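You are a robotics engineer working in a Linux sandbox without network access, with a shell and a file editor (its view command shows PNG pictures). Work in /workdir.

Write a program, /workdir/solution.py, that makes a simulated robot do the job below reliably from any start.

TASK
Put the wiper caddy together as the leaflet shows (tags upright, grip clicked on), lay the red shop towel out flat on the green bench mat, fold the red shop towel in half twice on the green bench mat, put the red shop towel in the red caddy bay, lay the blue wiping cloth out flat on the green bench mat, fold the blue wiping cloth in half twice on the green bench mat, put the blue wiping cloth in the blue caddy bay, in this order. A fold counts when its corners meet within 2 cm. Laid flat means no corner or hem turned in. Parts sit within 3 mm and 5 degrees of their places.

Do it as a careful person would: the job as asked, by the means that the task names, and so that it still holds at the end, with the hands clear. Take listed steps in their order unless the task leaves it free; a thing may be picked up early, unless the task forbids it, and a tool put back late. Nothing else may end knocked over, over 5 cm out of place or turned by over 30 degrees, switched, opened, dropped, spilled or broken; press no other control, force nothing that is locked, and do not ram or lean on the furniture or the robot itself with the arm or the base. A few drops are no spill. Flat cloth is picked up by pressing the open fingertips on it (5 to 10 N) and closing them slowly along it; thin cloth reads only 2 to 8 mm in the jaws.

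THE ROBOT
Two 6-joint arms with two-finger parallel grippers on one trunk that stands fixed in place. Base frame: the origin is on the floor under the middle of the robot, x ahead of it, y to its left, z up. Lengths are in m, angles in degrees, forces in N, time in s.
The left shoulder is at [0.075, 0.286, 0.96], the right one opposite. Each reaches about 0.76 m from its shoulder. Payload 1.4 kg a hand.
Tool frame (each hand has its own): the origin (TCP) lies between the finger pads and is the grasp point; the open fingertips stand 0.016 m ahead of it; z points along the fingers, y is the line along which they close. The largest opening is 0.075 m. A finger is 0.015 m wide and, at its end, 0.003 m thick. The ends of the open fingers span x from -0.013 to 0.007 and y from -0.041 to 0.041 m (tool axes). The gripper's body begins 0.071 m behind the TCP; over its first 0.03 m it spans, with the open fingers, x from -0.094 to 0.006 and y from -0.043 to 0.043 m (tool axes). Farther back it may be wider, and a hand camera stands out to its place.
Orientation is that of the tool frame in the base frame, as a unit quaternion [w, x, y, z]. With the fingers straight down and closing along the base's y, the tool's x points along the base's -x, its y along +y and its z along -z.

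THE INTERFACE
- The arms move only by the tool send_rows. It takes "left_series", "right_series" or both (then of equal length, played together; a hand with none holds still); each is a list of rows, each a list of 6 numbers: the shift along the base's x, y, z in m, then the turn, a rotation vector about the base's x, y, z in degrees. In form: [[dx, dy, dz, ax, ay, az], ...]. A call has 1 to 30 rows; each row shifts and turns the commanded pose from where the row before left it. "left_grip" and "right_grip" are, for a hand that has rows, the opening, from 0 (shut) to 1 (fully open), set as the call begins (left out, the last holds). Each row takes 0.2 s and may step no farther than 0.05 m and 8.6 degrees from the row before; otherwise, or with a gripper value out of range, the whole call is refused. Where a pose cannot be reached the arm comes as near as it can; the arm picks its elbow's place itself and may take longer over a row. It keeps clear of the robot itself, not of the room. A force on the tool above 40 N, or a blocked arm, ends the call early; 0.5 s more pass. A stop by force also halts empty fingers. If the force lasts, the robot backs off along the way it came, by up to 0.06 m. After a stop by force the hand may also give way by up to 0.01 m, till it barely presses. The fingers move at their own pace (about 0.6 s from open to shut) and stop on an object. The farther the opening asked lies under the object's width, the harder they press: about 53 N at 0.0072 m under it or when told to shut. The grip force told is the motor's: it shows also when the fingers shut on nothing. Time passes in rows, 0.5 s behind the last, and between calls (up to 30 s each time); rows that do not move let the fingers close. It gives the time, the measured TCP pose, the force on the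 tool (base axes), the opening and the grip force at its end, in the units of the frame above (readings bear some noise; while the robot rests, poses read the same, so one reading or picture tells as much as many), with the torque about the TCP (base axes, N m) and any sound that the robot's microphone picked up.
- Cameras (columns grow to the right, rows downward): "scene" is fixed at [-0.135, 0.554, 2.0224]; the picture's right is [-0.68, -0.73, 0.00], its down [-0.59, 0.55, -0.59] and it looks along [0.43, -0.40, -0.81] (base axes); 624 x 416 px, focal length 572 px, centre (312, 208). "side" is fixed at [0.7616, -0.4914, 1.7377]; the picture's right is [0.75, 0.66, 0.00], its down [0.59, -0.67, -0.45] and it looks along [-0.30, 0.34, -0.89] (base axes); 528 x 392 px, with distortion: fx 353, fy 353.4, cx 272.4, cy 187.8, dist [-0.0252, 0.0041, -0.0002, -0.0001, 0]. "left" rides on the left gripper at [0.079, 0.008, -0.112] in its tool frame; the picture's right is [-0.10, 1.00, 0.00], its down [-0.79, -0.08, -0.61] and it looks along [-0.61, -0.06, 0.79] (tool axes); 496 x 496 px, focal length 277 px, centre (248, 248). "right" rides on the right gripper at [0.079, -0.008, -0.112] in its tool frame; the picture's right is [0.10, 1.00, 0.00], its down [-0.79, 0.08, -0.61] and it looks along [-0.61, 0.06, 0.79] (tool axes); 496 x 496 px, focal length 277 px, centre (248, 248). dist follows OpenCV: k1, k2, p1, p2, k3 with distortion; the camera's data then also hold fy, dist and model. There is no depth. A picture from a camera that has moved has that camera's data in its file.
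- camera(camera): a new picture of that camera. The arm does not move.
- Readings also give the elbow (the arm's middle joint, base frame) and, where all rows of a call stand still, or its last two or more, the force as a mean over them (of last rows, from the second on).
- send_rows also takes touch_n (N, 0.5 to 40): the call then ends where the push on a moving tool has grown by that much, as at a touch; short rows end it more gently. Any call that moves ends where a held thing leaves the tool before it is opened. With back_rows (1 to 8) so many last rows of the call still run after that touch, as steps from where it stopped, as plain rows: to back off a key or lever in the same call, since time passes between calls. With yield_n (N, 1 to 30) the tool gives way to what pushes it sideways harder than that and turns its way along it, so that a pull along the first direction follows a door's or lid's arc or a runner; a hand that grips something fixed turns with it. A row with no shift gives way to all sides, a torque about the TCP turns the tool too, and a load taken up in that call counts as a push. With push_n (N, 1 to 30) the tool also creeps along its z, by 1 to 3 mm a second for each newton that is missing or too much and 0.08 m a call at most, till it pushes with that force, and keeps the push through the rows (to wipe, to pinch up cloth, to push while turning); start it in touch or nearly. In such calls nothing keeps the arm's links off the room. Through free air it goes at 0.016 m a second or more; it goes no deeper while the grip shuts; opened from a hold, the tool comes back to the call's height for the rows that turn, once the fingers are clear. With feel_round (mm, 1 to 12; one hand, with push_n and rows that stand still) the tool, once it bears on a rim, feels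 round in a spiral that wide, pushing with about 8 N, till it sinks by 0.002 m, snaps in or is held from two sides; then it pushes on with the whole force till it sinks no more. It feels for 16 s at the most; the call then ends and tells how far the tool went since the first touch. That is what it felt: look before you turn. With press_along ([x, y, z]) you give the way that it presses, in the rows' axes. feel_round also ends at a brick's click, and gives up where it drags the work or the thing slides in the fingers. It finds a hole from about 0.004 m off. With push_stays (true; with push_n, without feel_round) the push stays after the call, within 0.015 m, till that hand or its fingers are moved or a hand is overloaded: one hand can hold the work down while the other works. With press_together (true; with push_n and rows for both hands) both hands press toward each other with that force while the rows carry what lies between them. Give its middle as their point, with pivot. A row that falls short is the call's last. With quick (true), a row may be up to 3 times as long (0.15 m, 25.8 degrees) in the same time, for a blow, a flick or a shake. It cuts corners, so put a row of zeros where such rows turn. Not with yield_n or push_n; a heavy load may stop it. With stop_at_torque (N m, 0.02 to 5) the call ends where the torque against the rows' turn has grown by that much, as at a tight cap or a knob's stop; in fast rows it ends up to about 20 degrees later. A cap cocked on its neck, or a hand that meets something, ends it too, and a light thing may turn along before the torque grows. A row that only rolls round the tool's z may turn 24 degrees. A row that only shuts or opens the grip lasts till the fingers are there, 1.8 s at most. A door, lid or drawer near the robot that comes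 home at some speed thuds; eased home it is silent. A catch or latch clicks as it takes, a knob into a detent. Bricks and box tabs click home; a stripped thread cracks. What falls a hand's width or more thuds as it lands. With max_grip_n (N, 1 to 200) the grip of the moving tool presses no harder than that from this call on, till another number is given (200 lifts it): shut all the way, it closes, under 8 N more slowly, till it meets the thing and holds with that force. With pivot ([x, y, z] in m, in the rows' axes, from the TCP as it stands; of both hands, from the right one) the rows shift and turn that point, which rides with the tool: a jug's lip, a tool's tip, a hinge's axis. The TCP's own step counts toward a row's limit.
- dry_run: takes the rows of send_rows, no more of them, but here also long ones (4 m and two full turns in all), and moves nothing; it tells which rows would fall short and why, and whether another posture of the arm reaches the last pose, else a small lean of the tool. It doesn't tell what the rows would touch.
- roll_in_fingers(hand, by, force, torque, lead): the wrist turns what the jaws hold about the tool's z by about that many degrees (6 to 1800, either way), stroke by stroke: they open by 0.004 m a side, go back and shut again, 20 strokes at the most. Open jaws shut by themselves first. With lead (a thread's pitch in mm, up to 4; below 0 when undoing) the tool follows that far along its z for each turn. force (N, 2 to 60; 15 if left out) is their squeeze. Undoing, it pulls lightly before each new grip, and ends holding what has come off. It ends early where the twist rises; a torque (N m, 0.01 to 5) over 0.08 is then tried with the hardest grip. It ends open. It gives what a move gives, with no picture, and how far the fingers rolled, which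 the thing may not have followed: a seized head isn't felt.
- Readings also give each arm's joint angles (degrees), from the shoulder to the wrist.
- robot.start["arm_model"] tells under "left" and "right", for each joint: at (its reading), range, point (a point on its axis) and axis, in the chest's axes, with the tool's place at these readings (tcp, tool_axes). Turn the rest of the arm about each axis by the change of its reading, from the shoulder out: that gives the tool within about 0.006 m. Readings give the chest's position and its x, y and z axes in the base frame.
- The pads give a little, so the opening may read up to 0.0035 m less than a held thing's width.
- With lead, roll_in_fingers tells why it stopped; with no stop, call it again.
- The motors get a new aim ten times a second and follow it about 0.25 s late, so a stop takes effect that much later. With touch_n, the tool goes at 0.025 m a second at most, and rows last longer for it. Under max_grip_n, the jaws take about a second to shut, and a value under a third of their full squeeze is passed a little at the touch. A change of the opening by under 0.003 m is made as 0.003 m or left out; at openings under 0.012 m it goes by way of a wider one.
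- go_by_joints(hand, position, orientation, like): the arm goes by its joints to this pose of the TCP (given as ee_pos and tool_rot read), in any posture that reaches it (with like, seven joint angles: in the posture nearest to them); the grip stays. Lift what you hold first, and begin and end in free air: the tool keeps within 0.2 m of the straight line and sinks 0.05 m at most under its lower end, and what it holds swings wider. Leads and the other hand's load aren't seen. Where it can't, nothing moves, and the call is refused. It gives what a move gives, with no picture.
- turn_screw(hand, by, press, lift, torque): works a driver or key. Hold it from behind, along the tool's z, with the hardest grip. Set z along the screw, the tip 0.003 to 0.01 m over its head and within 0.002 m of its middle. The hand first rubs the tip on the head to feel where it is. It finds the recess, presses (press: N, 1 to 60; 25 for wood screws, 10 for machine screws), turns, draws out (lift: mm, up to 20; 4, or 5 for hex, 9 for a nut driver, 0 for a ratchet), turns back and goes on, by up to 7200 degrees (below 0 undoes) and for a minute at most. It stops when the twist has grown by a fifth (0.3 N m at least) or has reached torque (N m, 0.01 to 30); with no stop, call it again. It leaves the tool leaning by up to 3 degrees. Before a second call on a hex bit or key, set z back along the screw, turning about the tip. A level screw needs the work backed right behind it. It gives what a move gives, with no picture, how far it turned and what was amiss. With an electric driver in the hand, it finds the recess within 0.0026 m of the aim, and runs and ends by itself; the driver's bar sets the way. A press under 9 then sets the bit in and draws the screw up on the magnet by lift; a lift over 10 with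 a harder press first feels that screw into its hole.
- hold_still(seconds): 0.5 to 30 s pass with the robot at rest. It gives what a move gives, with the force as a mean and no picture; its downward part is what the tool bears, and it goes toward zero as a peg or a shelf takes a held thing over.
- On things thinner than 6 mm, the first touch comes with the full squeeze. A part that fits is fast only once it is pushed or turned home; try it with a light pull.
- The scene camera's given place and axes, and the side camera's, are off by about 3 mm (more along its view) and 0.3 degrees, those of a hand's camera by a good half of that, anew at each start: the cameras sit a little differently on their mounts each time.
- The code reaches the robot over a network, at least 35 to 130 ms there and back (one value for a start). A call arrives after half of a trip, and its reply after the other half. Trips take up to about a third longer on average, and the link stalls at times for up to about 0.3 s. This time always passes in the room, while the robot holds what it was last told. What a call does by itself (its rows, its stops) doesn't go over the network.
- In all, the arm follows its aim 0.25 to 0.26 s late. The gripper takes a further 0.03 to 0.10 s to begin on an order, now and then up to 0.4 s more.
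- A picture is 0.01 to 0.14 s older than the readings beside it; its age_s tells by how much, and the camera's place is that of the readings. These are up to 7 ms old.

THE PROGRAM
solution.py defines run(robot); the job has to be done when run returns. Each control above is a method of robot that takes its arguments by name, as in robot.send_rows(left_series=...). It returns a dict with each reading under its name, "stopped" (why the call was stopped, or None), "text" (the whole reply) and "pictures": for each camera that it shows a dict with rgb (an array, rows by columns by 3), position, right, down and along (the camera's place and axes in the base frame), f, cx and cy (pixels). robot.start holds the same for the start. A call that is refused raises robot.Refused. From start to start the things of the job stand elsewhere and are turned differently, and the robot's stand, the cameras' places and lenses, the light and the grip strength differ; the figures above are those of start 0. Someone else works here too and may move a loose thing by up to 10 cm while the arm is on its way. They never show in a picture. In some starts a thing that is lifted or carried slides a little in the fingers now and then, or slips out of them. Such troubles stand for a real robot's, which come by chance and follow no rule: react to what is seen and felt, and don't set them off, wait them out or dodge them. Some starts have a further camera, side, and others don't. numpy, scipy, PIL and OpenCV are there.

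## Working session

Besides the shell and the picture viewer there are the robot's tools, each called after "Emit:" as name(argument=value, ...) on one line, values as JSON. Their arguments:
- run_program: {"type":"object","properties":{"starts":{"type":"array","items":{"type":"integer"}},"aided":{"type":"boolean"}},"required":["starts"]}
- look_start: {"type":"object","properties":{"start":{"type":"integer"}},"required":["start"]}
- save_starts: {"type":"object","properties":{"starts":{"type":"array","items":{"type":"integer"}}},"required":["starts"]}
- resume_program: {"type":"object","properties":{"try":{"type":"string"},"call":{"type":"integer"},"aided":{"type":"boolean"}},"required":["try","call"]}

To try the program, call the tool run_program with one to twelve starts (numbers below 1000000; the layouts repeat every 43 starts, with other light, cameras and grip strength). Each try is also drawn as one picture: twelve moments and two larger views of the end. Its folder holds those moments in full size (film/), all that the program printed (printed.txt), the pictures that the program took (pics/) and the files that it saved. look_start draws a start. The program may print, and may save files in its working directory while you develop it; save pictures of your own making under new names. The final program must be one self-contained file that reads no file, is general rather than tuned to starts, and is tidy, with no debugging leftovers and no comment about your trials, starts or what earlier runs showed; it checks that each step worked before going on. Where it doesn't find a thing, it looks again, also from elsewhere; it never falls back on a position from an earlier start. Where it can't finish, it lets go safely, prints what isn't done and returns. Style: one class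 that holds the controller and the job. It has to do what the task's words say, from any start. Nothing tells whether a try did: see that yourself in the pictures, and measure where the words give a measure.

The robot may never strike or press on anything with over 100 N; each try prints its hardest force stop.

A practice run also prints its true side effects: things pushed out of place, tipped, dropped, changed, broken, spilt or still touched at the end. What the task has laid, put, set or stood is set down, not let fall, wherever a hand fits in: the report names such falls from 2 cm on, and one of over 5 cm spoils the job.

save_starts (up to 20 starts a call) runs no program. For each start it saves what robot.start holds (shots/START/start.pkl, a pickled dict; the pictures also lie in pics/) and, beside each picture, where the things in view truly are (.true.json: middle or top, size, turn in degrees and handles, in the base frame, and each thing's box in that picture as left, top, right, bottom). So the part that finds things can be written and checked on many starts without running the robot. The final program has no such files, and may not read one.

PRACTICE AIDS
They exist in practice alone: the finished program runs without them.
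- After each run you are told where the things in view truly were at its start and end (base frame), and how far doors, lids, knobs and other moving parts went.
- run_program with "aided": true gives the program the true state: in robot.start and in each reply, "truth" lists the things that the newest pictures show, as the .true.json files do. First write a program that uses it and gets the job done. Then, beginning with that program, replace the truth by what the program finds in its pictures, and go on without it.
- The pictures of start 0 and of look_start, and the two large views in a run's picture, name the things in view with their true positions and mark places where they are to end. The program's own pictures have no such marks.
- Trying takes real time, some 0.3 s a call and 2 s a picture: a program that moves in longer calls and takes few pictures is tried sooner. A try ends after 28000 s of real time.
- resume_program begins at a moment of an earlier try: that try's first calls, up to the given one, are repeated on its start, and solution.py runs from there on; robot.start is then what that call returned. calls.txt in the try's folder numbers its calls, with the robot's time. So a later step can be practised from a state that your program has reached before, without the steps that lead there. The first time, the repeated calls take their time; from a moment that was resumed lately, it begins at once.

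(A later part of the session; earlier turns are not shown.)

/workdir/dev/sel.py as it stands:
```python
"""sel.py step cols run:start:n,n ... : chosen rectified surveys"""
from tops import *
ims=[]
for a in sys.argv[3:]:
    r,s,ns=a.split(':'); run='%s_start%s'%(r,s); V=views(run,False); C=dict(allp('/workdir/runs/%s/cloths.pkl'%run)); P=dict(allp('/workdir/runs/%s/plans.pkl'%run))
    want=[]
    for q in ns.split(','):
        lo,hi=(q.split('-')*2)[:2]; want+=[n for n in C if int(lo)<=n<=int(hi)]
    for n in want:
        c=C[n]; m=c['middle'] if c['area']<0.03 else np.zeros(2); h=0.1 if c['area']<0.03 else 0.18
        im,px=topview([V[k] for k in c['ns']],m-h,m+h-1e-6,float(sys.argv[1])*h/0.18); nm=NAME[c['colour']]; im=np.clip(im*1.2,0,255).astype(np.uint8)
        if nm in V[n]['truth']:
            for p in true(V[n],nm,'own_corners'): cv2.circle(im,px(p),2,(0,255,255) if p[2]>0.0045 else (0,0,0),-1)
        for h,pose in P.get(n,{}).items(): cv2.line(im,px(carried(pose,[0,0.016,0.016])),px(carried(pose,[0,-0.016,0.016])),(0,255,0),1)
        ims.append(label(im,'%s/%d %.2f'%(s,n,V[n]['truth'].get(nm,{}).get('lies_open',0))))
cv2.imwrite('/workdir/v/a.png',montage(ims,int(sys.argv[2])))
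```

```bash
cd /workdir; cat dev/f2.py; python3 dev/f2.py 050 top | cut -c1-220
```

```text
import sys,glob,re,numpy as np
for d in sorted(glob.glob('/workdir/runs/%s_start*'%sys.argv[1]),key=lambda d:int(d.split('start')[1])):
    o=[];on=False
    for l in open(d+'/dev.txt'):
        w=l.split()
        if l.startswith('VAR'): var=l[4:-1]
        if l.startswith('ACT'): on='fold' in l or 'stow' in l; o+=['\n  '+w[1]]*on
        elif not on: continue
        elif l.startswith('PINCH probe'): o.append('%s:%s'%(w[2],w[3]))
        elif l.startswith('TOP') and float(w[3])<0.045: o.append(l[l.index('[['):l.index(' t=')].replace(' ',''))
        elif l.startswith('PINCHH'): o.append('H%.1f/%d'%(float(w[1])*1000,l.split('[')[1].count('1')))
        elif l.startswith('PINCHS'): o.append('S%.1f'%(float(w[1])*1000))
        elif l.startswith('HANG') and w[1] in sys.argv[2].split(','): o.append(w[1]+l[l.index('[['):l.index(']]')].replace(' ','').replace('],[',' ').replace('[[','(')+')')
    if o: print(d.split('start')[1],var,' '.join(o))
196 0.0 
  fold1 [[137,274,135,276],[2,2,5,2],4] top(-97,154,5 -95,-123,9 -89,-121,16 -93,149,16) 
  fold2 12.5:3.5 8.9:14.0 H2.6/0 S2.6 [[136,137,133,127],[6,3,8,3],6] top(-97,147,9 -91,147,3 -88,141,3 -89,141,20) 
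  stow
197 0.006 
  fold1 [[142,280,137,268],[6,13,7,2],9] top(-28,-129,18 -38,-125,3 -46,153,5 -57,136,5) 
  fold2 7.8:0.0 6.9:0.0 4.4:15.0 7.0:14.0 H0.0/4 3.8:12.5 10.1:13.5 H1.9/0 S1.9 [[139,136,142,130],[7,4,5,12],9] top(-14,144,3 -41,146,3 -64,144,8 -57,124,8) 
  stow 
  fold1 [[133,269,151,279],[3,5,16,6],12] top(-32,152,8 -57,138,3 -19,-133,5 -53,-114,8) 
  fold1 [[139,273,128,274],[6,8,5,1],7] top(-50,146,14 -35,149,3 -41,-127,3 -36,-124,8) 
  fold2 6.6:0.0 9.8:3.5 10.1:6.5 8.9:7.5 14.4:8.0 10.7:7.0 8.7:7.0 14.8:7.5 11.0:8.0 [[137,273,128,274],[6,7,5,1],6] top(-49,145,15 -35,149,3 -41,-127,3 -37,-122,8) 
  fold2 6.3:7.5 15.0:7.5 11.8:11.0 8.4:10.5 H0.0/9 9.0:0.0 7.7:11.5 H3.0/0 S3.0 [[154,139,132,125],[6,4,6,1],7] top(-51,141,20 -57,145,5 -61,144,3 -43,142,3)
198 0.0 
  fold1 [[142,282,133,273],[4,9,9,5],7] top(-65,-132,10 -95,-119,3 -89,156,15 -94,142,5) 
  fold2 5.5:0.0 -6.0:0.0 16.3:0.0 -2.3:7.5 20.0:7.0 7.8:8.5 15.5:8.0 5.3:8.0 19.0:6.5 [[140,274,119,277],[6,7,9,6],9] top(-66,-131,9 -94,-112,3 -89,149,14 -94,142,5) 
  fold1 [[140,292,133,271],[2,7,22,2],17] top(-74,-136,6 -92,-113,3 -88,154,7 -93,137,3)
199 0.006 
  fold1 [[138,276,139,274],[2,6,4,1],4] top(-97,149,18 -94,147,3 -95,-129,5 -91,-122,15) 
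  fold2 12.6:4.0 11.0:10.5 7.5:10.5 H0.0/0 -1.6:9.0 5.0:10.0 10.5:4.0 8.6:15.5 H2.9/0 S3.2 [[137,136,137,131],[1,6,7,1],4] top(-99,139,19 -89,144,5 -89,144,3 -68,128,8) 
  stow 
  fold1 [[139,274,137,276],[2,3,6,2],5] top(-97,151,3 -94,-120,6 -93,-124,6 -97,147,4) 
  fold2 11.8:4.0 10.6:9.0 8.6:9.5 5.8:9.5 H0.0/9 6.1:8.5 13.1:8.5 12.5:11.5 7.8:11.5 H5.2/0 S3.2 [[140,137,138,131],[4,3,5,1],4] top(-100,145,3 -92,145,4 -94,143,3 -98,140,6) 
  stow
200 0.0 
  fold1 [[136,292,124,267],[5,21,13,1],15] top(-80,-126,5 -92,-113,4 -66,164,3 -76,142,13) 
  fold1 [[134,277,138,269],[1,5,6,3],5] top(-89,-123,8 -90,-122,7 -79,156,3 -74,143,16) 
  fold2 9.1:0.0 9.6:6.5 11.8:8.0 12.7:6.0 8.9:8.0 15.0:9.0 8.3:7.5 16.0:8.0 10.0:9.0 [[133,275,137,270],[3,3,6,3],4] top(-89,-120,8 -90,-122,7 -80,156,3 -75,140,16) 
  fold2 10.6:8.5 11.9:8.0 14.2:8.0 8.3:10.0 H2.4/0 S2.8 [[131,135,132,130],[1,3,5,1],4] top(-75,140,3 -75,146,4 -84,148,3 -67,138,21) 
  stow
202 0.0 
  fold1 [[135,273,139,276],[0,4,3,4],3] top(-96,-122,4 -96,153,11 -96,151,3 -94,-123,3) 
  fold2 10.9:0.0 8.5:0.5 6.6:18.5 H2.7/0 S2.7 [[145,137,131,129],[3,4,4,6],4] top(-88,135,3 -95,142,10 -100,144,3 -84,145,3) 
  stow 
  fold1 [[139,277,138,276],[3,3,4,1],4] top(-87,-128,3 -84,-121,5 -91,151,5 -93,149,4) 
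  fold2 10.7:3.0 7.0:13.5 H2.2/0 S4.3 [[145,142,141,116],[4,8,7,2],7] top(-92,140,3 -72,117,5 -79,147,6 -96,140,10) 
  fold1 [[146,283,134,279],[6,12,4,1],10] top(-79,159,5 -85,-110,16 -87,-134,3 -108,137,3) 
  fold2 12.8:16.5 H1.8/0 S2.5 [[155,133,149,130],[5,6,4,4],4] top(-77,151,16 -89,130,3 -106,144,3 -109,140,3)
203 0.006 
  fold1 [[138,277,138,273],[2,2,3,1],3] top(-101,-119,3 -102,-117,4 -97,161,6 -95,159,3) 
  fold2 11.4:0.0 3.9:9.0 8.0:9.0 8.3:9.5 4.7:8.5 21.1:8.0 7.2:9.0 H0.8/4 2.3:0.0 10.3:0.0 [[138,264,136,275],[5,1,2,3],6] top(-104,-113,3 -100,-114,6 -105,149,6 -103,148,3) 
  fold2 7.1:0.0 5.3:0.0 2.7:14.0 4.7:7.0 16.3:0.0 9.7:0.0 5.4:0.0 1.9:0.0 7.5:0.0 [[134,259,127,276],[5,1,1,5],11] top(-103,-110,3 -98,-106,6 -104,142,4 -103,146,3)
219 0.006 
  fold1 [[135,277,133,270],[0,5,7,3],6] top(-104,152,3 -103,-125,3 -100,-125,9 -105,149,6) 
  fold2 12.1:4.5 9.2:7.0 12.0:7.5 10.7:11.5 8.5:12.5 H2.9/0 S3.4 [[137,142,127,127],[6,5,6,2],6] top(-107,145,4 -101,146,3 -81,144,3 -88,143,10) 
  stow 
  fold1 [[139,277,136,273],[2,4,3,0],4] top(-101,153,4 -100,154,3 -104,-122,5 -105,-120,6) 
  fold2 11.0:0.0 8.1:9.0 8.2:9.0 7.5:8.5 16.0:8.5 13.2:10.0 7.0:10.5 H5.5/0 S2.9 [[147,148,131,127],[8,10,7,1],7] top(-120,129,5 -112,146,5 -108,145,4 -104,138,3) 
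  stow
223 0.006 
  fold1 [[132,277,139,271],[3,1,5,1],4] top(-36,-128,3 -44,-126,9 -42,149,7 -34,149,11) 
  fold2 6.4:0.0 -9.2:0.0 10.7:0.0 -4.6:0.0 [[123,274,127,272],[3,2,2,2],10] top(-37,-123,3 -45,-121,9 -44,144,7 -35,148,10) 
  fold2 -2.0:0.0 16.1:0.0 5.0:0.0 4.1:0.0 0.5:0.0 11.6:0.0 7.0:0.0 4.9:0.0 1.7:0.0 [[107,273,129,273],[2,1,4,4],18] top(-34,-124,5 -47,-112,6 -41,139,10 -33,146,13)
226 0.0 
  fold1 [[135,283,133,270],[2,10,12,1],8] top(-36,149,12 -38,-124,8 -23,-133,6 -37,142,8) 
  fold2 9.3:11.0 H2.0/0 S1.7 [[126,143,128,123],[8,9,10,7],7] top(-40,137,18 -43,149,3 7,147,3 -36,103,7) 
  fold1 [[140,273,137,270],[9,5,4,2],6] top(-35,152,3 -21,137,12 -33,-123,3 -35,-119,5) 
  fold2 9.3:0.0 9.1:0.0 7.3:0.5 -1.6:3.0 14.3:1.0 8.5:19.0 H2.0/0 [[130,244,133,269],[3,1,1,6],6] top(-44,135,3 -27,126,10 -42,-108,3 -39,-103,6)
```

View /workdir/v/a.png

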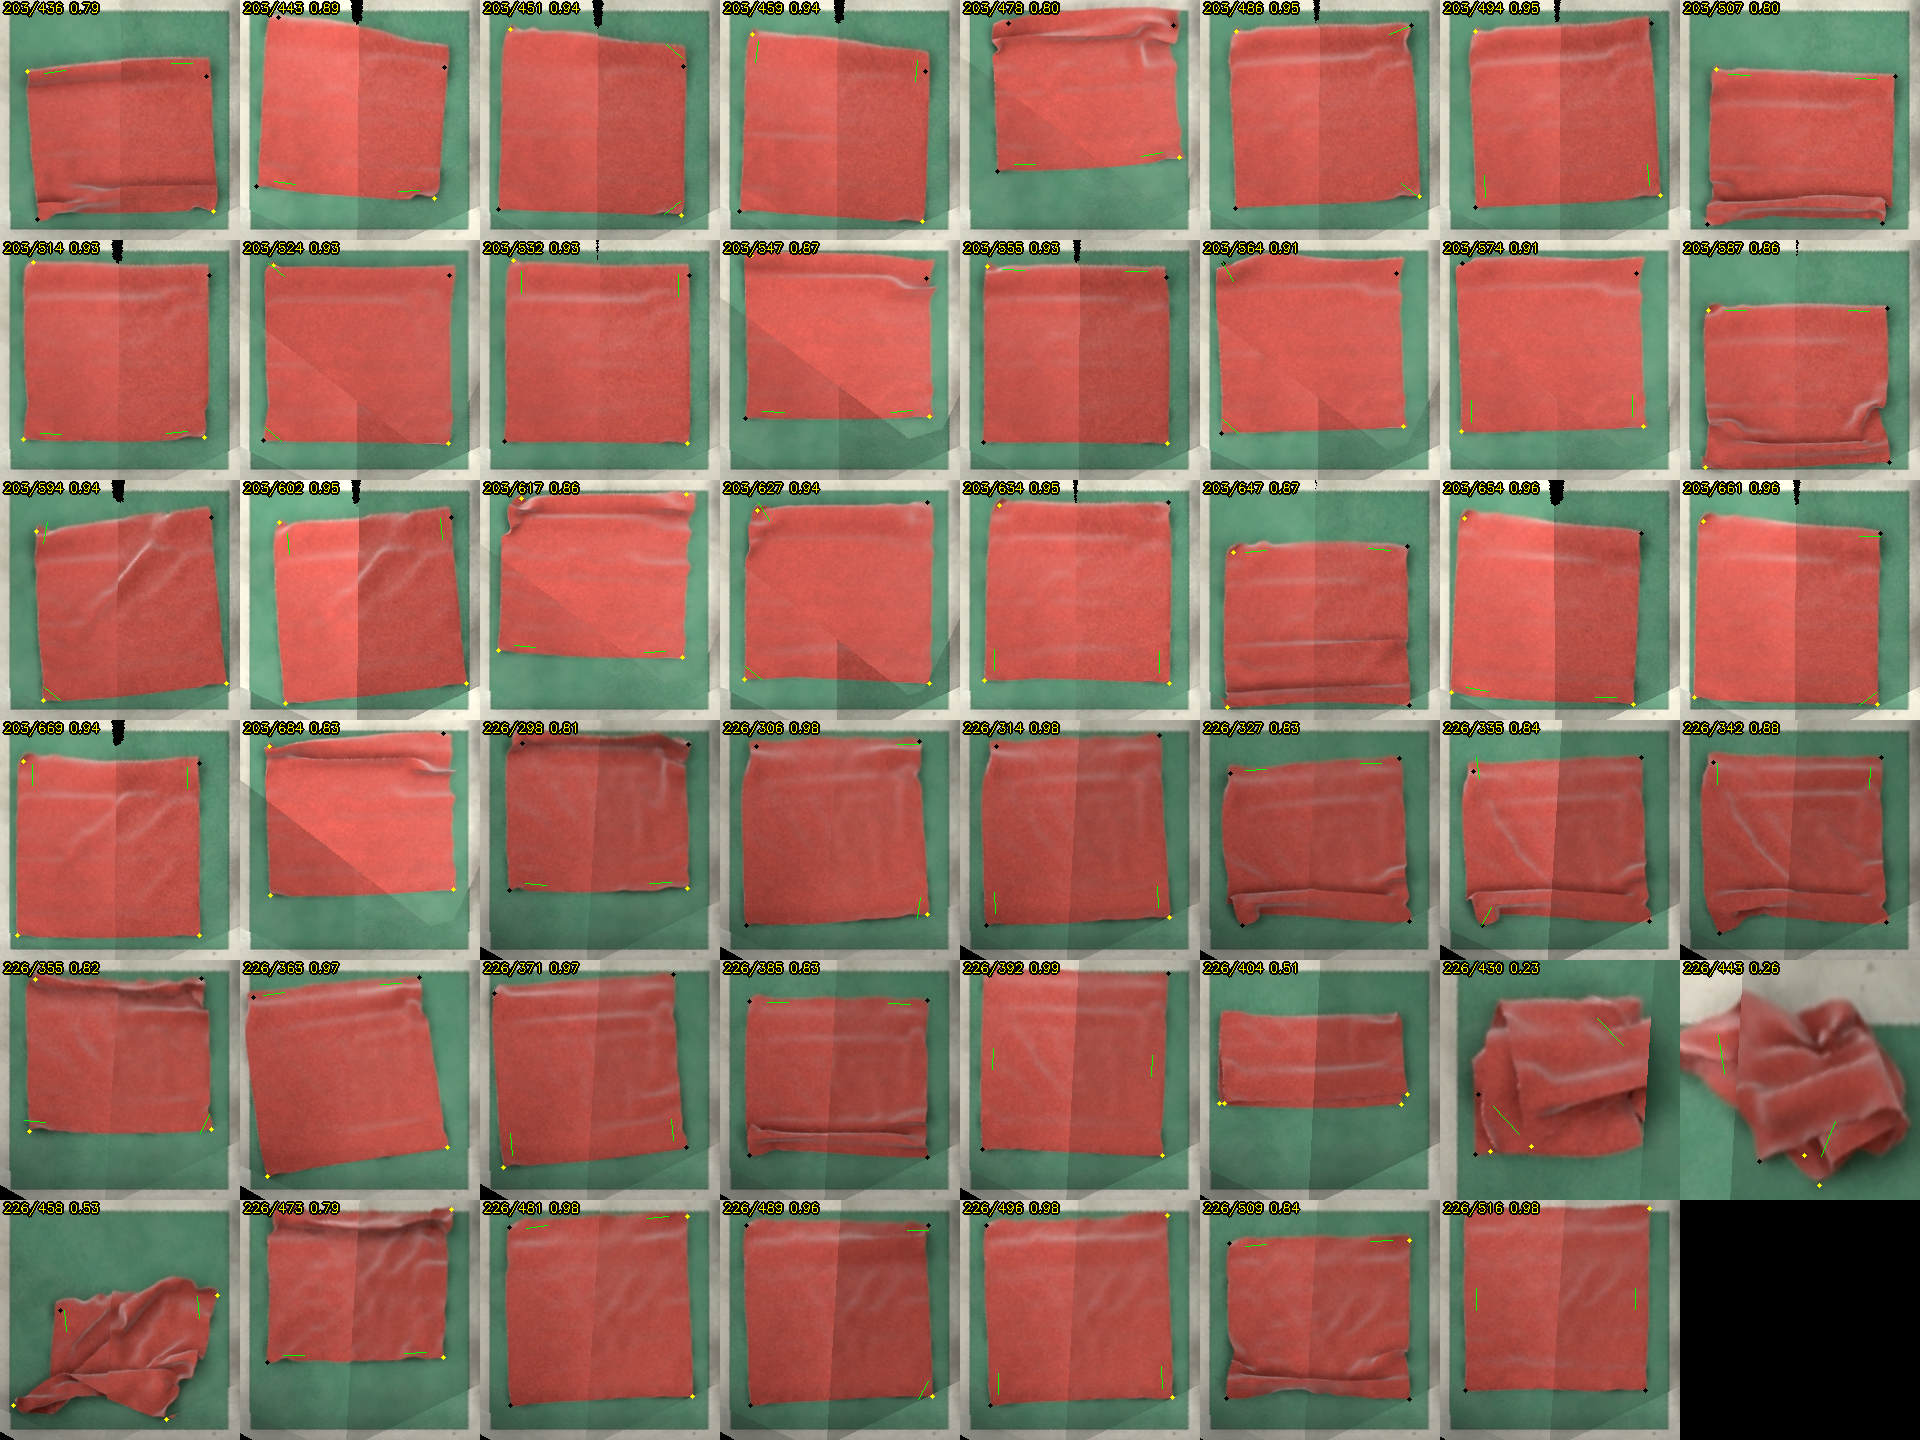

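```bash
cd /workdir/dev; python3 sel.py 0.0011 6 050:196:353 050:197:403,752 050:199:355,522 050:200:728 050:202:345,542,642 050:219:315,578 050:226:430; cp ../v/a.png ../v/b.png; cat im.py; ls ../runs/050_start197/im | awk -F_ '$1>=385 && $1<=403'; ls ../runs/050_start199/im | awk -F_ '$1>=335 && $1<=355'; ls ../runs/050_start202/im | awk -F_ '$1>=520 && $1<=542'
```

```text
"""im.py cols size run:n,n,n ... : raw pictures"""
from dv import *
import glob
ims=[]
for a in sys.argv[3:]:
    run,ns=a.split(':')
    for r in ns.split(','):
        lo,hi=(r.split('-')*2)[:2]
        for n in range(int(lo),int(hi)+1):
            for f in glob.glob('/workdir/runs/%s/im/%04d_*.png'%(run,n)):
                s=int(sys.argv[2]); ims.append(label(cv2.resize(cv2.imread(f),(s,s),interpolation=cv2.INTER_AREA),'%s/%d'%(run.split('start')[1],n)))
cv2.imwrite('/workdir/v/a.png',montage(ims,int(sys.argv[1]))); print(len(ims))
0386_right.png
0390_right.png
0395_left.png
0397_right.png
0402_left.png
0403_right.png
0338_right.png
0342_right.png
0347_left.png
0349_right.png
0354_left.png
0355_right.png
0521_right.png
0525_right.png
0529_right.png
0534_left.png
0536_right.png
0541_left.png
0542_right.png
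```

View /workdir/v/b.png

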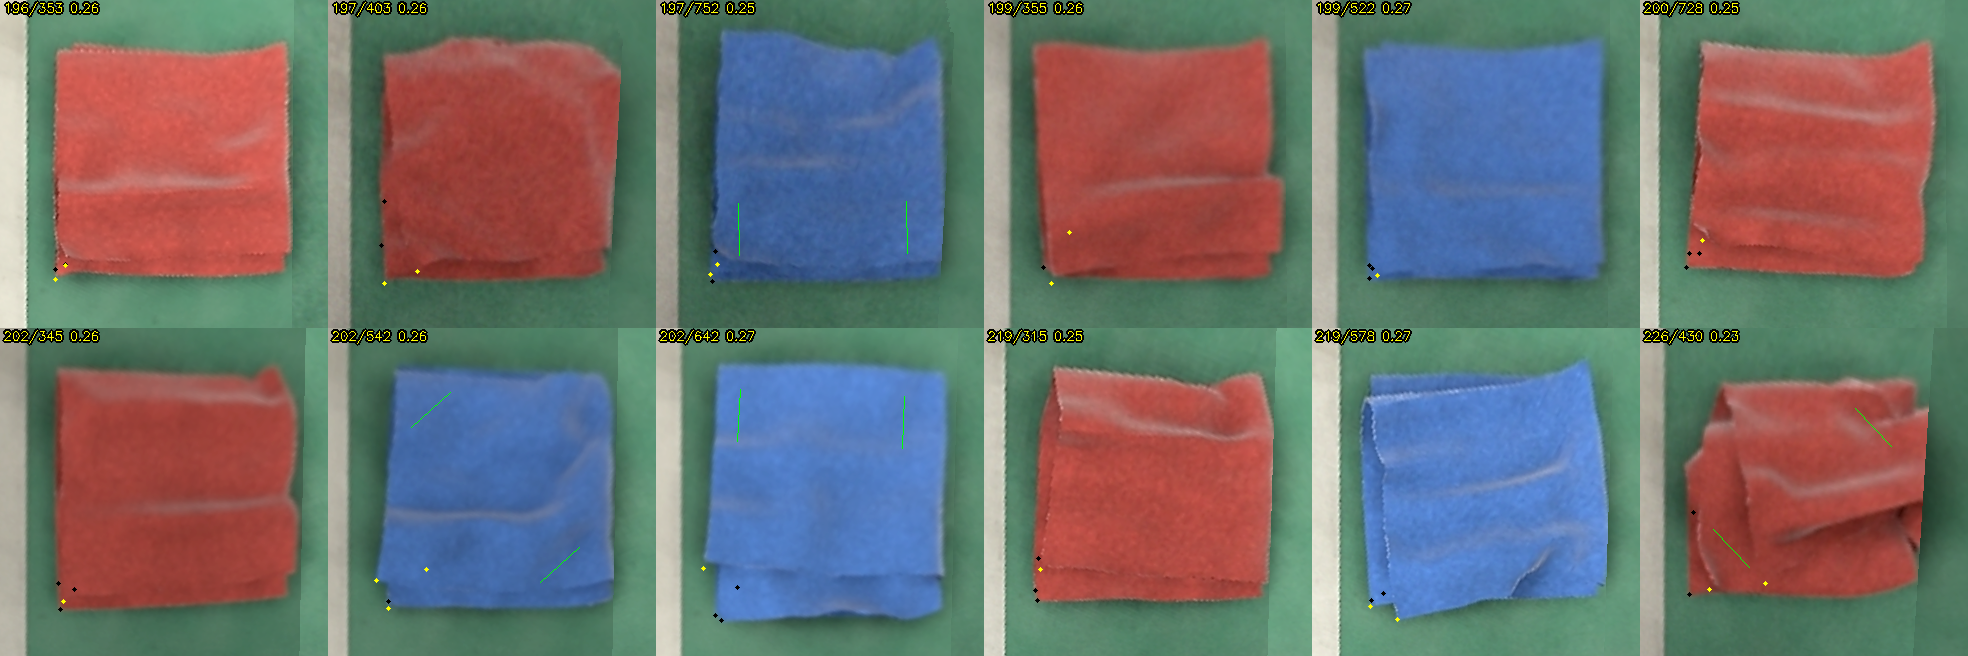

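```bash
cd /workdir/dev; python3 sel.py 0.0013 6 050:197:346,358,552,568 050:198:276,288,565,581 050:200:579,595 050:202:604,620 050:226:392,404 050:199:292,308 050:202:504,516; which gcc cc g++ clang tcc; python3 -c "import numba" ; python3 -c "import mujoco"; ls ../runs | sed 's/_start.*//' | uniq -c | awk '{printf "%s(%s) ",$2,$1}'; ls ../runs/030*
```

```text
003(1) 004(4) 005(2) 006(4) 007(1) 008(12) 009(1) 010(1) 011(1) 012(12) 013(1) 014(1) 015(12) 016(12) 017(12) 018(6) 019(12) 020(1) 021(1) 022(8) 023(1) 024(1) 025(1) 026(1) 027(1) 028(1) 029(1) 030(1) 031(1) 032(1) 033(1) 034(1) 035(1) 036(1) 037(1) 038(1) 039(1) 040(1) 041(1) 042(12) 043(12) 044(12) 045(12) 046(12) 047(12) 048(4) 049(4) 050(12) calls.txt
cloths.pkl
dev.txt
film
film.png
im
log.pkl
pics
printed.txt
solution.py
st
views.pklwhich: no gcc in (/usr/local/sbin:/usr/local/bin:/usr/sbin:/usr/bin:/sbin:/bin)
which: no cc in (/usr/local/sbin:/usr/local/bin:/usr/sbin:/usr/bin:/sbin:/bin)
which: no g++ in (/usr/local/sbin:/usr/local/bin:/usr/sbin:/usr/bin:/sbin:/bin)
which: no clang in (/usr/local/sbin:/usr/local/bin:/usr/sbin:/usr/bin:/sbin:/bin)
which: no tcc in (/usr/local/sbin:/usr/local/bin:/usr/sbin:/usr/bin:/sbin:/bin)
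Traceback (most recent call last):
  File "<string>", line 1, in <module>
    import numba
ModuleNotFoundError: No module named 'numba'
```

View /workdir/v/a.png

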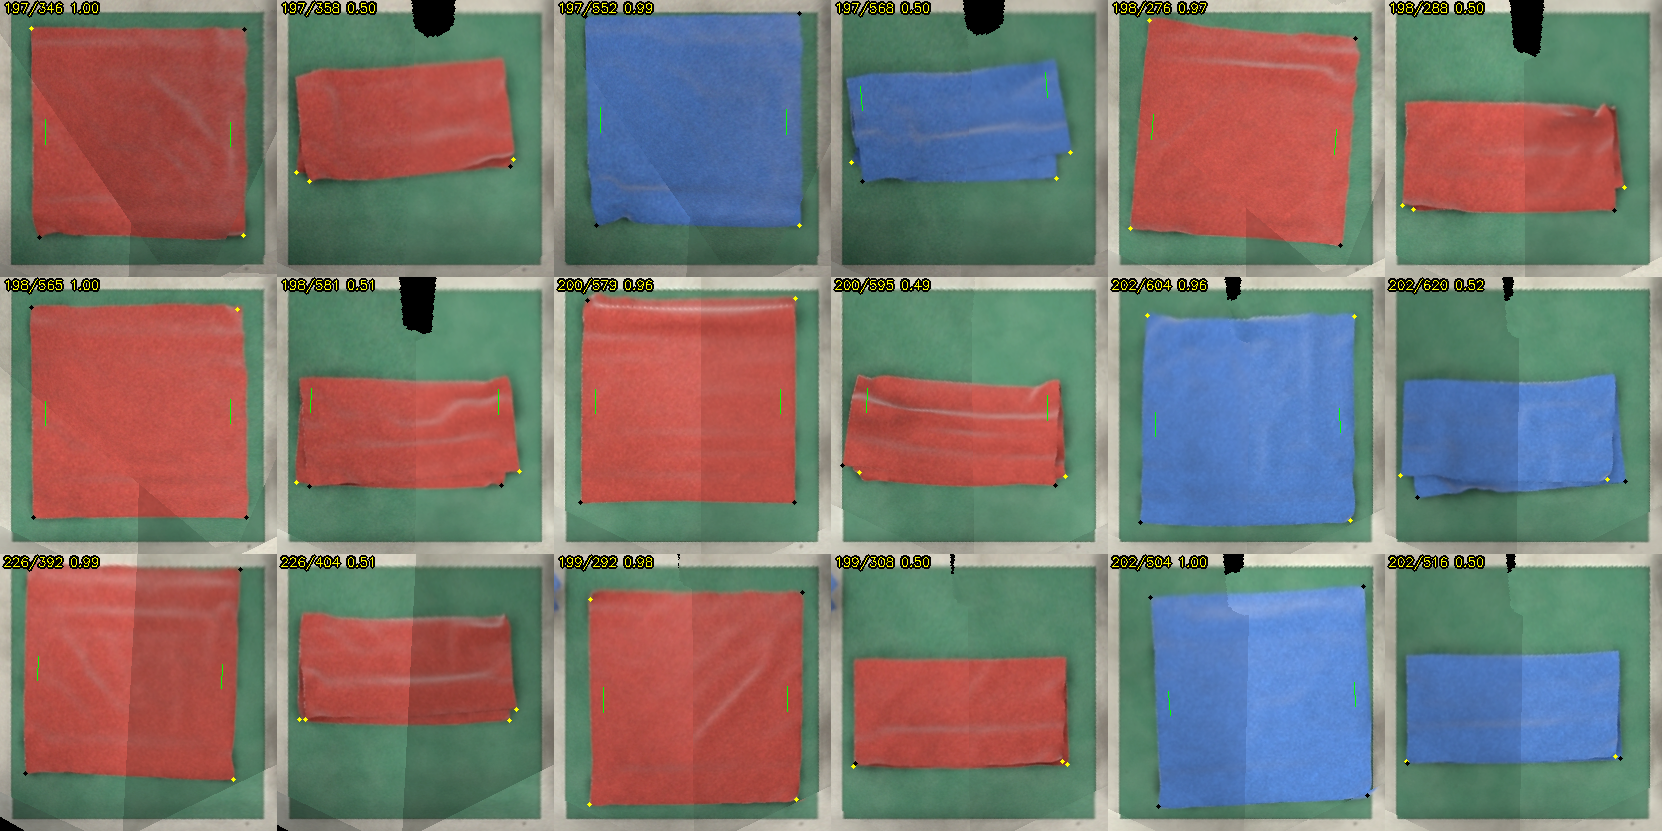

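```bash
cd /workdir; python3 -c "import mujoco; print(mujoco.__version__)"; cat src/20_core.py
```

```text
3.10.0

class CaddyJob:
    """The controller for both arms, and the job that it does with them."""

    def __init__(self, robot):
        self.robot = robot
        self.reading = robot.start
        self.bench = (BENCH_HEIGHT * Z, np.eye(3))
        self.caddy = self.leaflet = None
        self.parts = {}
        self.empty_bays = list(BAY_X)
        self.overview = []
        self.random = np.random.default_rng(0)
        self.command = {hand: self.read_pose(hand) for hand in HANDS}
        self.joints = {hand: arm_joints(hand, self.command[hand])[0] for hand in HANDS}
        self.play = {hand: np.zeros(6) for hand in HANDS}
        self.error = {hand: np.zeros(len(ERROR_SPREAD)) for hand in HANDS}
        self.doubt = {hand: np.diag(ERROR_SPREAD ** 2) for hand in HANDS}
        self.mount_shift = {hand: np.zeros(3) for hand in HANDS}
        self.mount = {hand: compose(inverse(self.read_pose(hand)), self.given_camera(robot.start['pictures'][hand]))
                      for hand in HANDS}
        self.gains = dict.fromkeys(robot.start['pictures'])
        self.fixed = {name: None for name in robot.start['pictures'] if name not in HANDS}

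    # ------------------------------------------------------------ where the hands are

    def read_pose(self, hand):
        """The tool's pose in the base frame as the motors tell it."""
        w, x, y, z = self.reading[hand + '_tool_rot']
        return np.array(self.reading[hand + '_ee_pos'], float), Rotation.from_quat([x, y, z, w]).as_matrix()

    def to_bench(self, hand, pose):
        """Where the tool truly is when the motors read this pose."""
        error = error_terms(hand, pose, self.play[hand]) @ self.error[hand]
        return compose(inverse(self.bench), nudged(pose, error))

    def to_motors(self, hand, pose, rounds=2):
        """What the motors read when the tool truly has this pose."""
        read = true = compose(self.bench, pose)
        for _ in range(rounds):
            read = nudged(true, -error_terms(hand, read, self.play[hand]) @ self.error[hand])
        return read

    def pose(self, hand):
        return self.to_bench(hand, self.read_pose(hand))

    def aim(self, hand):
        return self.to_bench(hand, self.command[hand])

    def trail(self, hand):
        """How far the tool lags behind its command."""
        return self.aim(hand)[0] - self.pose(hand)[0]

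    def opening(self, hand):
        return self.reading[hand + '_opening']

    def shoulder(self, hand):
        return carried(inverse(self.bench), ARM_FOOT * [1, SIDE[hand], 1])

    def bearing(self, hand, point):
        return heading(point - self.shoulder(hand))

    def room(self, hand, pose):
        """The least room, in degrees, that a joint has left at this pose."""
        return np.degrees(arm_joints(hand, self.to_motors(hand, pose, 1))[1])

    def within_reach(self, hand, pose, room=2.0, ahead=0.0):
        """The pose, leaning toward or away from the shoulder as little as the arm needs,
        about the point that lies so far ahead of the TCP."""
        read = self.to_motors(hand, pose, 1)
        axis = np.radians(toward(self.bearing(hand, pose[0] - pose[1] @ WRIST_TO_TCP) - 90))
        best = -np.inf, 0
        for lean in sorted(range(-40, 91, 2), key=abs):
            leaning = nudged(read, np.r_[0, 0, 0, lean * self.bench[1] @ axis], carried(read, ahead * Z))
            left = np.degrees(arm_joints(hand, leaning)[1])
            if left >= min(room, best[0] + 0.5):
                best = left, lean
            if left >= room:
                break
        return nudged(pose, np.r_[0, 0, 0, best[1] * axis], carried(pose, ahead * Z))

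    def balls(self, hand, pose):
        centres, radii = arm_balls(hand, compose(self.bench, pose))
        return carried(inverse(self.bench), centres), radii

    def trunk_gap(self, hand, pose):
        centres, radii = arm_balls(hand, compose(self.bench, pose))
        return (np.maximum(centres[:, 0] - TRUNK_FRONT, centres[:, 2] - TRUNK_TOP) - radii)[:len(HAND_BALLS) + 2].min()

    def pushing(self, hand, pose, force):
        """The command under which the soft joints hold this pose while the fingertips exert the force."""
        axes, points, tool = arm_axes(hand, arm_joints(hand, self.to_motors(hand, pose))[0])
        give = np.cross(axes, carried(tool, FINGERTIP * Z) - points) @ (self.bench[1] @ force) / JOINT_STIFFNESS
        return self.to_bench(hand, nudged(tool, give @ np.c_[np.cross(axes, tool[0] - points), axes]))

    def arm_gap(self, poses):
        """The least distance between the two arms; a hand that is not named stays where it is."""
        return ball_gap(*[self.balls(hand, poses.get(hand) or self.pose(hand)) for hand in HANDS])

    def clear_of_each_other(self, poses):
        """The poses, leaning apart about their fingertips as little as the arms need."""
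        for lean in range(0, 50, 2):
            leaning = {hand: nudged(pose, np.r_[0, 0, 0, np.radians(lean) * toward(-90 - 75 * SIDE[hand])],
                                    carried(pose, FINGERTIP * Z)) for hand, pose in poses.items()}
            if self.arm_gap(leaning) > 0.012:
                return leaning
        return poses

    def reach_down(self, hand, point, yaw=None, room=4.0):
        """The most upright pose at a point; the yaw follows the arm unless it is given."""
        point = np.asarray(point, float)
        yaw = self.bearing(hand, point) if yaw is None else yaw
        return self.within_reach(hand, (point, hand_rotation(yaw)), room)

    def tips(self, hand):
        return carried(self.pose(hand), FINGERTIP * Z)

    def tips_pose(self, hand, point, rotation):
        """A pose with the fingertips at a point, as near the rotation as the arm can reach."""
        return self.within_reach(hand, (point - FINGERTIP * rotation[:, 2], rotation), 4.0, FINGERTIP)

    # ------------------------------------------------------------ moving

    def send(self, paths, openings=None, **options):
        """Run the hands through poses given as the motors read them; tells whether they got through."""
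        count = len(next(iter(paths.values())))
        for part in np.array_split(np.arange(count), -(-count // 30)):
            poses = {hand: [self.command[hand]] + [path[i] for i in part] for hand, path in paths.items()}
            arguments = dict(options)
            for hand, path in poses.items():
                arguments[hand + '_series'] = [np.r_[b[0] - a[0], np.degrees(to_rotvec(b[1] @ a[1].T))].tolist()
                                               for a, b in zip(path, path[1:])]
            for hand, width in (openings or {}).items():
                arguments[hand + '_grip'] = float(np.clip(width / FULL_OPENING, 0, 1))
            self.note(self.robot.send_rows(**arguments))
            short = re.search(r'\brows? (\d+)', self.reading['text'])
            for hand, path in poses.items():
                if 'lies on the row' in self.reading['text']:
                    line = [nudged(a, share * np.r_[b[0] - a[0], to_rotvec(b[1] @ a[1].T)])
                            for a, b in zip(path, path[1:]) for share in np.linspace(0, 1, 21)]
                    self.command[hand] = min(line, key=lambda pose: length(pose[0] - self.reading[hand + '_ee_pos']))
                elif self.reading['stopped']:
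                    self.command[hand] = self.read_pose(hand)
                else:
                    self.command[hand] = path[min(int(short.group(1)), len(part))] if short else path[-1]
                    lack = re.search(hand + r' hand out of reach.*?short by ([\d.]+) m and ([\d.]+) deg', self.reading['text'])
                    if lack:
                        way = twist_between(self.command[hand], self.read_pose(hand)).reshape(2, 3)
                        share = np.minimum(1, np.array(lack.groups(), float) * [1, np.pi / 180] / (length(way) + 1e-9))
                        self.command[hand] = nudged(self.command[hand], (way * share[:, None]).ravel())
            if self.reading['stopped'] or short:
                return False
        return True

    def note(self, reading):
        """Take in a reading, and follow on which side of its backlash each joint lies."""
        self.reading = reading
        for hand in HANDS:
            q = arm_joints(hand, self.read_pose(hand))[0]
            self.play[hand] = np.clip(self.play[hand] + (q - self.joints[hand]) / 0.004, -1, 1)
            self.joints[hand] = q

    def wrist_state(self, hand, pose):
        """Swing and yaw of a pose, the yaw counted so that the wrist never has to pass its stop."""
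        swing, yaw = swing_and_yaw(pose[1])
        middle = self.bearing(hand, pose[0] - pose[1] @ WRIST_TO_TCP)
        return np.r_[np.degrees(swing), middle + wrap(yaw - middle)]

    def move(self, goals, speed=0.2, spin=38.0, openings=None, rest=0, **options):
        """Move each hand in straight lines to its pose, or through its list of poses."""
        routes = {hand: [self.aim(hand)] + (goal if isinstance(goal, list) else [goal]) for hand, goal in goals.items()}
        paths = {hand: [] for hand in routes}
        for leg in range(len(next(iter(routes.values()))) - 1):
            ends = {hand: [np.r_[pose[0], self.wrist_state(hand, pose)] for pose in route[leg:leg + 2]]
                    for hand, route in routes.items()}
            seconds = max(max(length(b[:3] - a[:3]) / speed, length(b[3:] - a[3:]) / spin) for a, b in ends.values())
            rows = int(seconds / 0.2 + 0.98) or 1
            for row in range(rows):
                poses = {}
                for hand, (a, b) in ends.items():
                    state = a + (b - a) * (row + 1) / rows
                    rotation = from_rotvec(np.radians(state[3:6])) @ hand_rotation(state[6])
                    out = (state[:3] - self.shoulder(hand)) * [1, 1, 0]
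                    position = state[:3] + max(0, NEAREST_REACH - length(out)) * unit(out)
                    poses[hand] = self.within_reach(hand, (position, rotation), 1.0)
                for hand, pose in self.clear_of_each_other(poses).items():
                    paths[hand].append(self.inside_stops(hand, self.to_motors(hand, pose)))
        paths = self.subdivided(paths, 3 if options.get('quick') else 1)
        return self.send({hand: path + path[-1:] * rest for hand, path in paths.items()}, openings, **options)

    @staticmethod
    def inside_stops(hand, pose):
        q, room = arm_joints(hand, pose)
        return pose if room >= 0 else arm_axes(hand, np.clip(q, *JOINT_RANGE.T))[2]

    def move_on(self, goals, **options):
        """A short move that allows for how far each tool now trails its command."""
        trail = {hand: twist_between(self.pose(hand), self.aim(hand)) for hand in goals}
        return self.move({hand: [nudged(pose, trail[hand]) for pose in (goal if isinstance(goal, list) else [goal])]
                          for hand, goal in goals.items()}, **options)

    def subdivided(self, paths, allowance):
        """The paths with further rows put in wherever a step is too long for one."""
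        last = {hand: self.command[hand] for hand in paths}
        finer = {hand: [] for hand in paths}
        for poses in zip(*paths.values()):
            steps = {hand: np.r_[pose[0] - last[hand][0], to_rotvec(pose[1] @ last[hand][1].T)]
                     for hand, pose in zip(paths, poses)}
            rows = 1 + int(max(max(length(s[:3]) / 0.049, length(s[3:]) / 0.148) for s in steps.values()) / allowance)
            for hand, step in steps.items():
                finer[hand] += [nudged(last[hand], step * (row + 1) / rows) for row in range(rows)]
                last[hand] = finer[hand][-1]
        return finer

    def follow(self, steps, **options):
        """Move through steps, each of which gives a pose for every hand that takes part."""
        return self.move({hand: [step[hand] for step in steps] for hand in steps[0]}, **options)

    def shift(self, hands, shift, **options):
        return self.move({hand: shifted(self.aim(hand), shift) for hand in hands}, **options)

    def set_fingers(self, openings, rows=1, **options):
        return self.send({hand: [self.command[hand]] * rows for hand in openings}, openings, **options)

    def park_pose(self, hand):
        return self.reach_down(hand, at_height(self.shoulder(hand) + 0.24 * toward(35 * SIDE[hand]), 0.25))

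    def park(self, *hands):
        self.move({hand: self.park_pose(hand) for hand in hands})

    # ------------------------------------------------------------ seeing

    @staticmethod
    def given_camera(picture):
        axes = np.array([picture['right'], picture['down'], picture['along']], float).T
        return np.array(picture['position'], float), Rotation.from_matrix(axes).as_matrix()

    def make_view(self, name, picture):
        """A picture with its colour masks and the best known place of its camera."""
        lens = picture.get('dist')
        if self.gains[name] is None:
            self.gains[name] = white_balance(picture['rgb'])
        image = picture['rgb'].astype(np.float32) * (1 if self.gains[name] is None else self.gains[name])
        view = {'name': name, 'image': image, **colour_masks(image),
                'focus': np.array([picture['f'], picture.get('fy', picture['f'])], float),
                'centre': np.array([picture['cx'], picture['cy']], float) - 0.5,
                'lens': np.zeros(2) if lens is None else np.array(lens[:2], float)}
        if name in HANDS:
            view['tool'] = self.to_bench(name, compose(self.given_camera(picture), inverse(self.mount[name])))
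            view['camera'] = compose(view['tool'], shifted(self.mount[name], self.mount_shift[name]))
        else:
            view['camera'] = self.fixed[name] or compose(inverse(self.bench), self.given_camera(picture))
        balls = [ball for hand in HANDS if hand != name for ball in zip(*self.balls(hand, self.pose(hand)))]
        view['clear'] = 1 - hidden_pixels(view, self.opening(name) if name in HANDS else 0, balls)
        return view

    def picture(self, name):
        return self.make_view(name, self.robot.camera(camera=name)['pictures'][name])

    def look(self, hand):
        """A picture from a hand, placed by the mat and the caddy in it; the arm's error is learnt from that.
        If it shows the mat far from where that is expected, the arm is given time to settle."""
        terms = np.kron(np.eye(2), self.bench[1].T) @ error_terms(hand, self.read_pose(hand), self.play[hand])
        for patience in (2, 3, 4, 0):
            view = self.picture(hand)
            fits = []
            for doubt in (self.doubt[hand], self.doubt[hand] + np.diag(ERROR_SPREAD ** 2)):
                if not fits or fits[0]['strays'] > 0.2 * fits[0]['support']:
                    covariance = terms @ doubt @ terms.T + np.diag(POSE_NOISE ** 2)
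                    fits.append({'doubt': doubt, 'covariance': covariance, **self.register(view, view['tool'][0], covariance)})
            fit = fits[-1] if fits[-1]['support'] > 1.15 * fits[0]['support'] + 25 else fits[0]
            if fit is fits[0] or not patience:
                break
            say('ASTRAY', [(f['support'], f['strays']) for f in fits], np.degrees(fit['twist'][3:]).round(1))
            self.note(self.robot.hold_still(seconds=patience))
        if fit is fits[0] and length(self.read_pose(hand)[0] - self.command[hand][0]) > 0.016:
            self.command[hand] = self.read_pose(hand)
        spread = fit['doubt'] @ terms.T
        gain = np.linalg.solve(np.eye(6) + fit['information'] @ fit['covariance'], fit['information'])
        self.error[hand] = self.error[hand] + spread @ np.linalg.solve(fit['covariance'], fit['twist'])
        self.doubt[hand] = fit['doubt'] - spread @ ((gain + gain.T) / 2) @ spread.T
        self.caddy = fit['caddy']
        return {**view, 'tool': nudged(view['tool'], fit['twist']), 'camera': fit['camera'], 'caddy moved': fit['caddy moved'], 'support': fit['support']}

    def open_edges(self, view, colour):
        """The outline points of a colour that the caddy's walls and parts do not cause."""
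        pixels = outline_points(view, view[colour])
        if self.caddy is None or not len(pixels):
            return pixels
        parts = covered(view, [box_corners(place, PART_SIZE[name]) for name, place in self.parts.items()])
        pixels = pixels[sample(parts, pixels) == 0]
        at_rim = carried(inverse(self.caddy), on_plane(view, pixels, CADDY_TOP))[:, :2]
        outside = (abs(at_rim) - CADDY_HALF).max(1)
        return pixels[outside > 0.015] if colour == 'green' else pixels[outside < -0.012]

    def register(self, view, about, covariance):
        """Fit the camera's place, and the caddy's, to the edges of the mat and the bays' coloured floors.
        The fit also tells how many of the mat's edge points support it, and how many stray."""
        edges = {colour: self.open_edges(view, colour) for colour in ['green'] + self.empty_bays}

        def places(x):
            return nudged(view['camera'], x[:6], about), self.caddy and nudged(self.caddy, np.array([x[6], x[7], 0, 0, 0, x[8]]))

        def misfit(x):
            camera, caddy = places(x)
            off = [rectangle_misfit(view, edges['green'], camera, (MAT_TOP * Z, np.eye(3)), MAT_HALF)]
            return np.concatenate(off + [rectangle_misfit(view, edges[colour], camera, bay_floor(caddy, colour), PATCH_HALF) + 0.2
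                                         for colour in self.empty_bays if caddy])

        joint = np.diag(np.r_[np.zeros(6), 0.002, 0.002, 0.01] ** 2)
        joint[:6, :6] = covariance
        widest = max(4.0, 1.5 * view['focus'][0] * np.sqrt(np.diag(covariance)[3:].max()))
        scales = np.r_[np.geomspace(widest, 0.7, int(4 * np.log(widest / 0.7))), 0.7]
        x, information, off = robust_fit(misfit, joint, scales)
        if (abs(off) < 1).sum() < 40:
            x, information = 0 * x, 0 * information
        on_mat, on_floors = np.split(abs(off) < 1.5, [len(edges['green'])])
        loose = information[6:, 6:] + np.linalg.inv(joint[6:, 6:])
        return {'twist': x[:6], 'camera': places(x)[0], 'caddy': places(x)[1], 'support': on_mat.sum(), 'strays': (~on_mat).sum(),
                'information': information[:6, :6] - information[:6, 6:] @ np.linalg.solve(loose, information[6:, :6]),
                'caddy moved': (~on_floors).sum() > on_floors.sum() + 25}

    @staticmethod
    def match_rectangles(views, rectangles, low, high, yaws):
        """The level pose that best lays coloured rectangles (colour, x of the middle, half size)
        over what the views show, and the share of them that is seen."""
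        step = 0.006
        grid = level_grid(low, high, step, PATCH_TOP)
        seen = {colour: np.max([sample(view[colour], project(view, grid)) for view in views], 0).astype(np.float32)
                for colour, _, _ in rectangles}
        around = level_grid([-0.27, -0.27], [0.271, 0.271], step, 0.0)
        best = None
        for yaw in yaws:
            score = 0
            for colour, middle, half in rectangles:
                off = (abs((around @ turn(Z, yaw))[..., :2] - [middle, 0]) - half).max(-1)
                kernel = (off < 0) - 0.5 * ((off >= 0) & (off < 0.025))
                score = score + cv2.filter2D(seen[colour], -1, kernel / (off < 0).sum(), borderType=cv2.BORDER_CONSTANT)
            if best is None or score.max() > best[0]:
                best = score.max(), at_height(grid.reshape(-1, 3)[score.argmax()], 0.0), turn(Z, yaw)
        return best[1:], best[0] / len(rectangles)

    def find_mat(self):
        """Set the bench frame on the green mat."""
        views = [self.picture(name) for name in self.fixed]
        for attempt in range(4):
            mat, share = self.match_rectangles(views, [('green', 0.0, MAT_HALF)], (0.0, -0.9), (1.0, 0.9), range(-42, 43, 3))
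            if share > 0.75:
                break
            hand = HANDS[attempt % 2]
            self.move({hand: self.reach_down(hand, [0.35, 0.1 * SIDE[hand] * (attempt // 2 * 2 + 1), 0.36])})
            views.append(self.picture(hand))
            self.park(hand)
        else:
            raise RuntimeError('the green mat is not to be seen')
        edges = [outline_points(view, view['green'], 2) for view in views]

        def place(x):
            return nudged(mat, np.array([x[0], x[1], 0, 0, 0, x[2]]))

        def misfit(x):
            return np.concatenate([rectangle_misfit(view, pixels, view['camera'], shifted(place(x), MAT_TOP * Z), MAT_HALF)
                                   for view, pixels in zip(views, edges)])

        self.bench = compose(self.bench, place(robust_fit(misfit, np.diag([0.02, 0.02, 0.05]) ** 2, [8, 6, 4, 4])[0]))

    def find_caddy(self):
        """Find the caddy by the coloured floors of its bays; gives a view of it."""
        bays = [(colour, x, PATCH_HALF) for colour, x in BAY_X.items()]
        for target in ((0.02, -0.25, 0), (0.1, -0.36, 0), (0.0, -0.14, 0)):
            self.fly({'right': self.view_pose('right', target, 0.46, 0, 14)})
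            self.caddy = None
            caddy, share = self.match_rectangles([self.look('right')], bays, (-0.35, -0.7), (0.45, 0.7), range(-180, 180, 4))
            if share > 0.6:
                self.caddy = caddy
                return self.look('right')
        raise RuntimeError('the caddy is not to be seen')

    def view_pose(self, hand, target, distance, yaw=None, slant=8.0):
        """A pose from which the hand's camera sees the target clear of the fingers, slant degrees off plumb."""
        target = np.asarray(target, float)
        yaw = self.bearing(hand, target) if yaw is None else yaw
        sight = turn(Y, -14) @ Z
        for lean in sorted(range(-45, 70, 3), key=abs):
            rotation = turn(toward(self.bearing(hand, target) - 90), lean) @ hand_rotation(yaw, slant - 14)
            pose = target - rotation @ (distance * sight + self.mount[hand][0]), rotation
            joints, room = arm_joints(hand, self.to_motors(hand, pose, 1))
            if room > 0.05 and joints[2] > STEADY_ELBOW and length((pose[0] - self.shoulder(hand))[:2]) > NEAREST_REACH + 0.02:
                return pose
        return self.reach_down(hand, target + (distance - 0.1) * Z)

    def calibrate(self):
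        """Find the mat and the caddy, and learn each arm's and each camera's error from pictures of them."""
        self.park(*HANDS)
        self.find_mat()
        views = []
        for hand in HANDS:
            ahead = self.bearing(hand, np.zeros(3))
            for target, distance, yaw, slant in (((0, 0, 0), 0.46, 0, 14), ((0.02, 0, 0), 0.36, 55, 14),
                                                 ((-0.03, 0, 0), 0.34, -55, 14), ((0, 0.12 * SIDE[hand], 0), 0.36, 0, 35)):
                self.move({hand: self.view_pose(hand, target, distance, ahead + yaw, slant)})
                views.append(self.look(hand))
            if hand == 'left':
                self.park(hand)
        views = [views[0], views[4], self.find_caddy()]
        self.park('right')
        for name in self.fixed:
            view = self.picture(name)
            fit = self.register(view, view['camera'][0], np.diag([0.012] * 3 + [0.008] * 3) ** 2)
            self.fixed[name] = view['camera'] = fit['camera']
            views.append(view)
        self.leaflet = search_leaflet(views)
```

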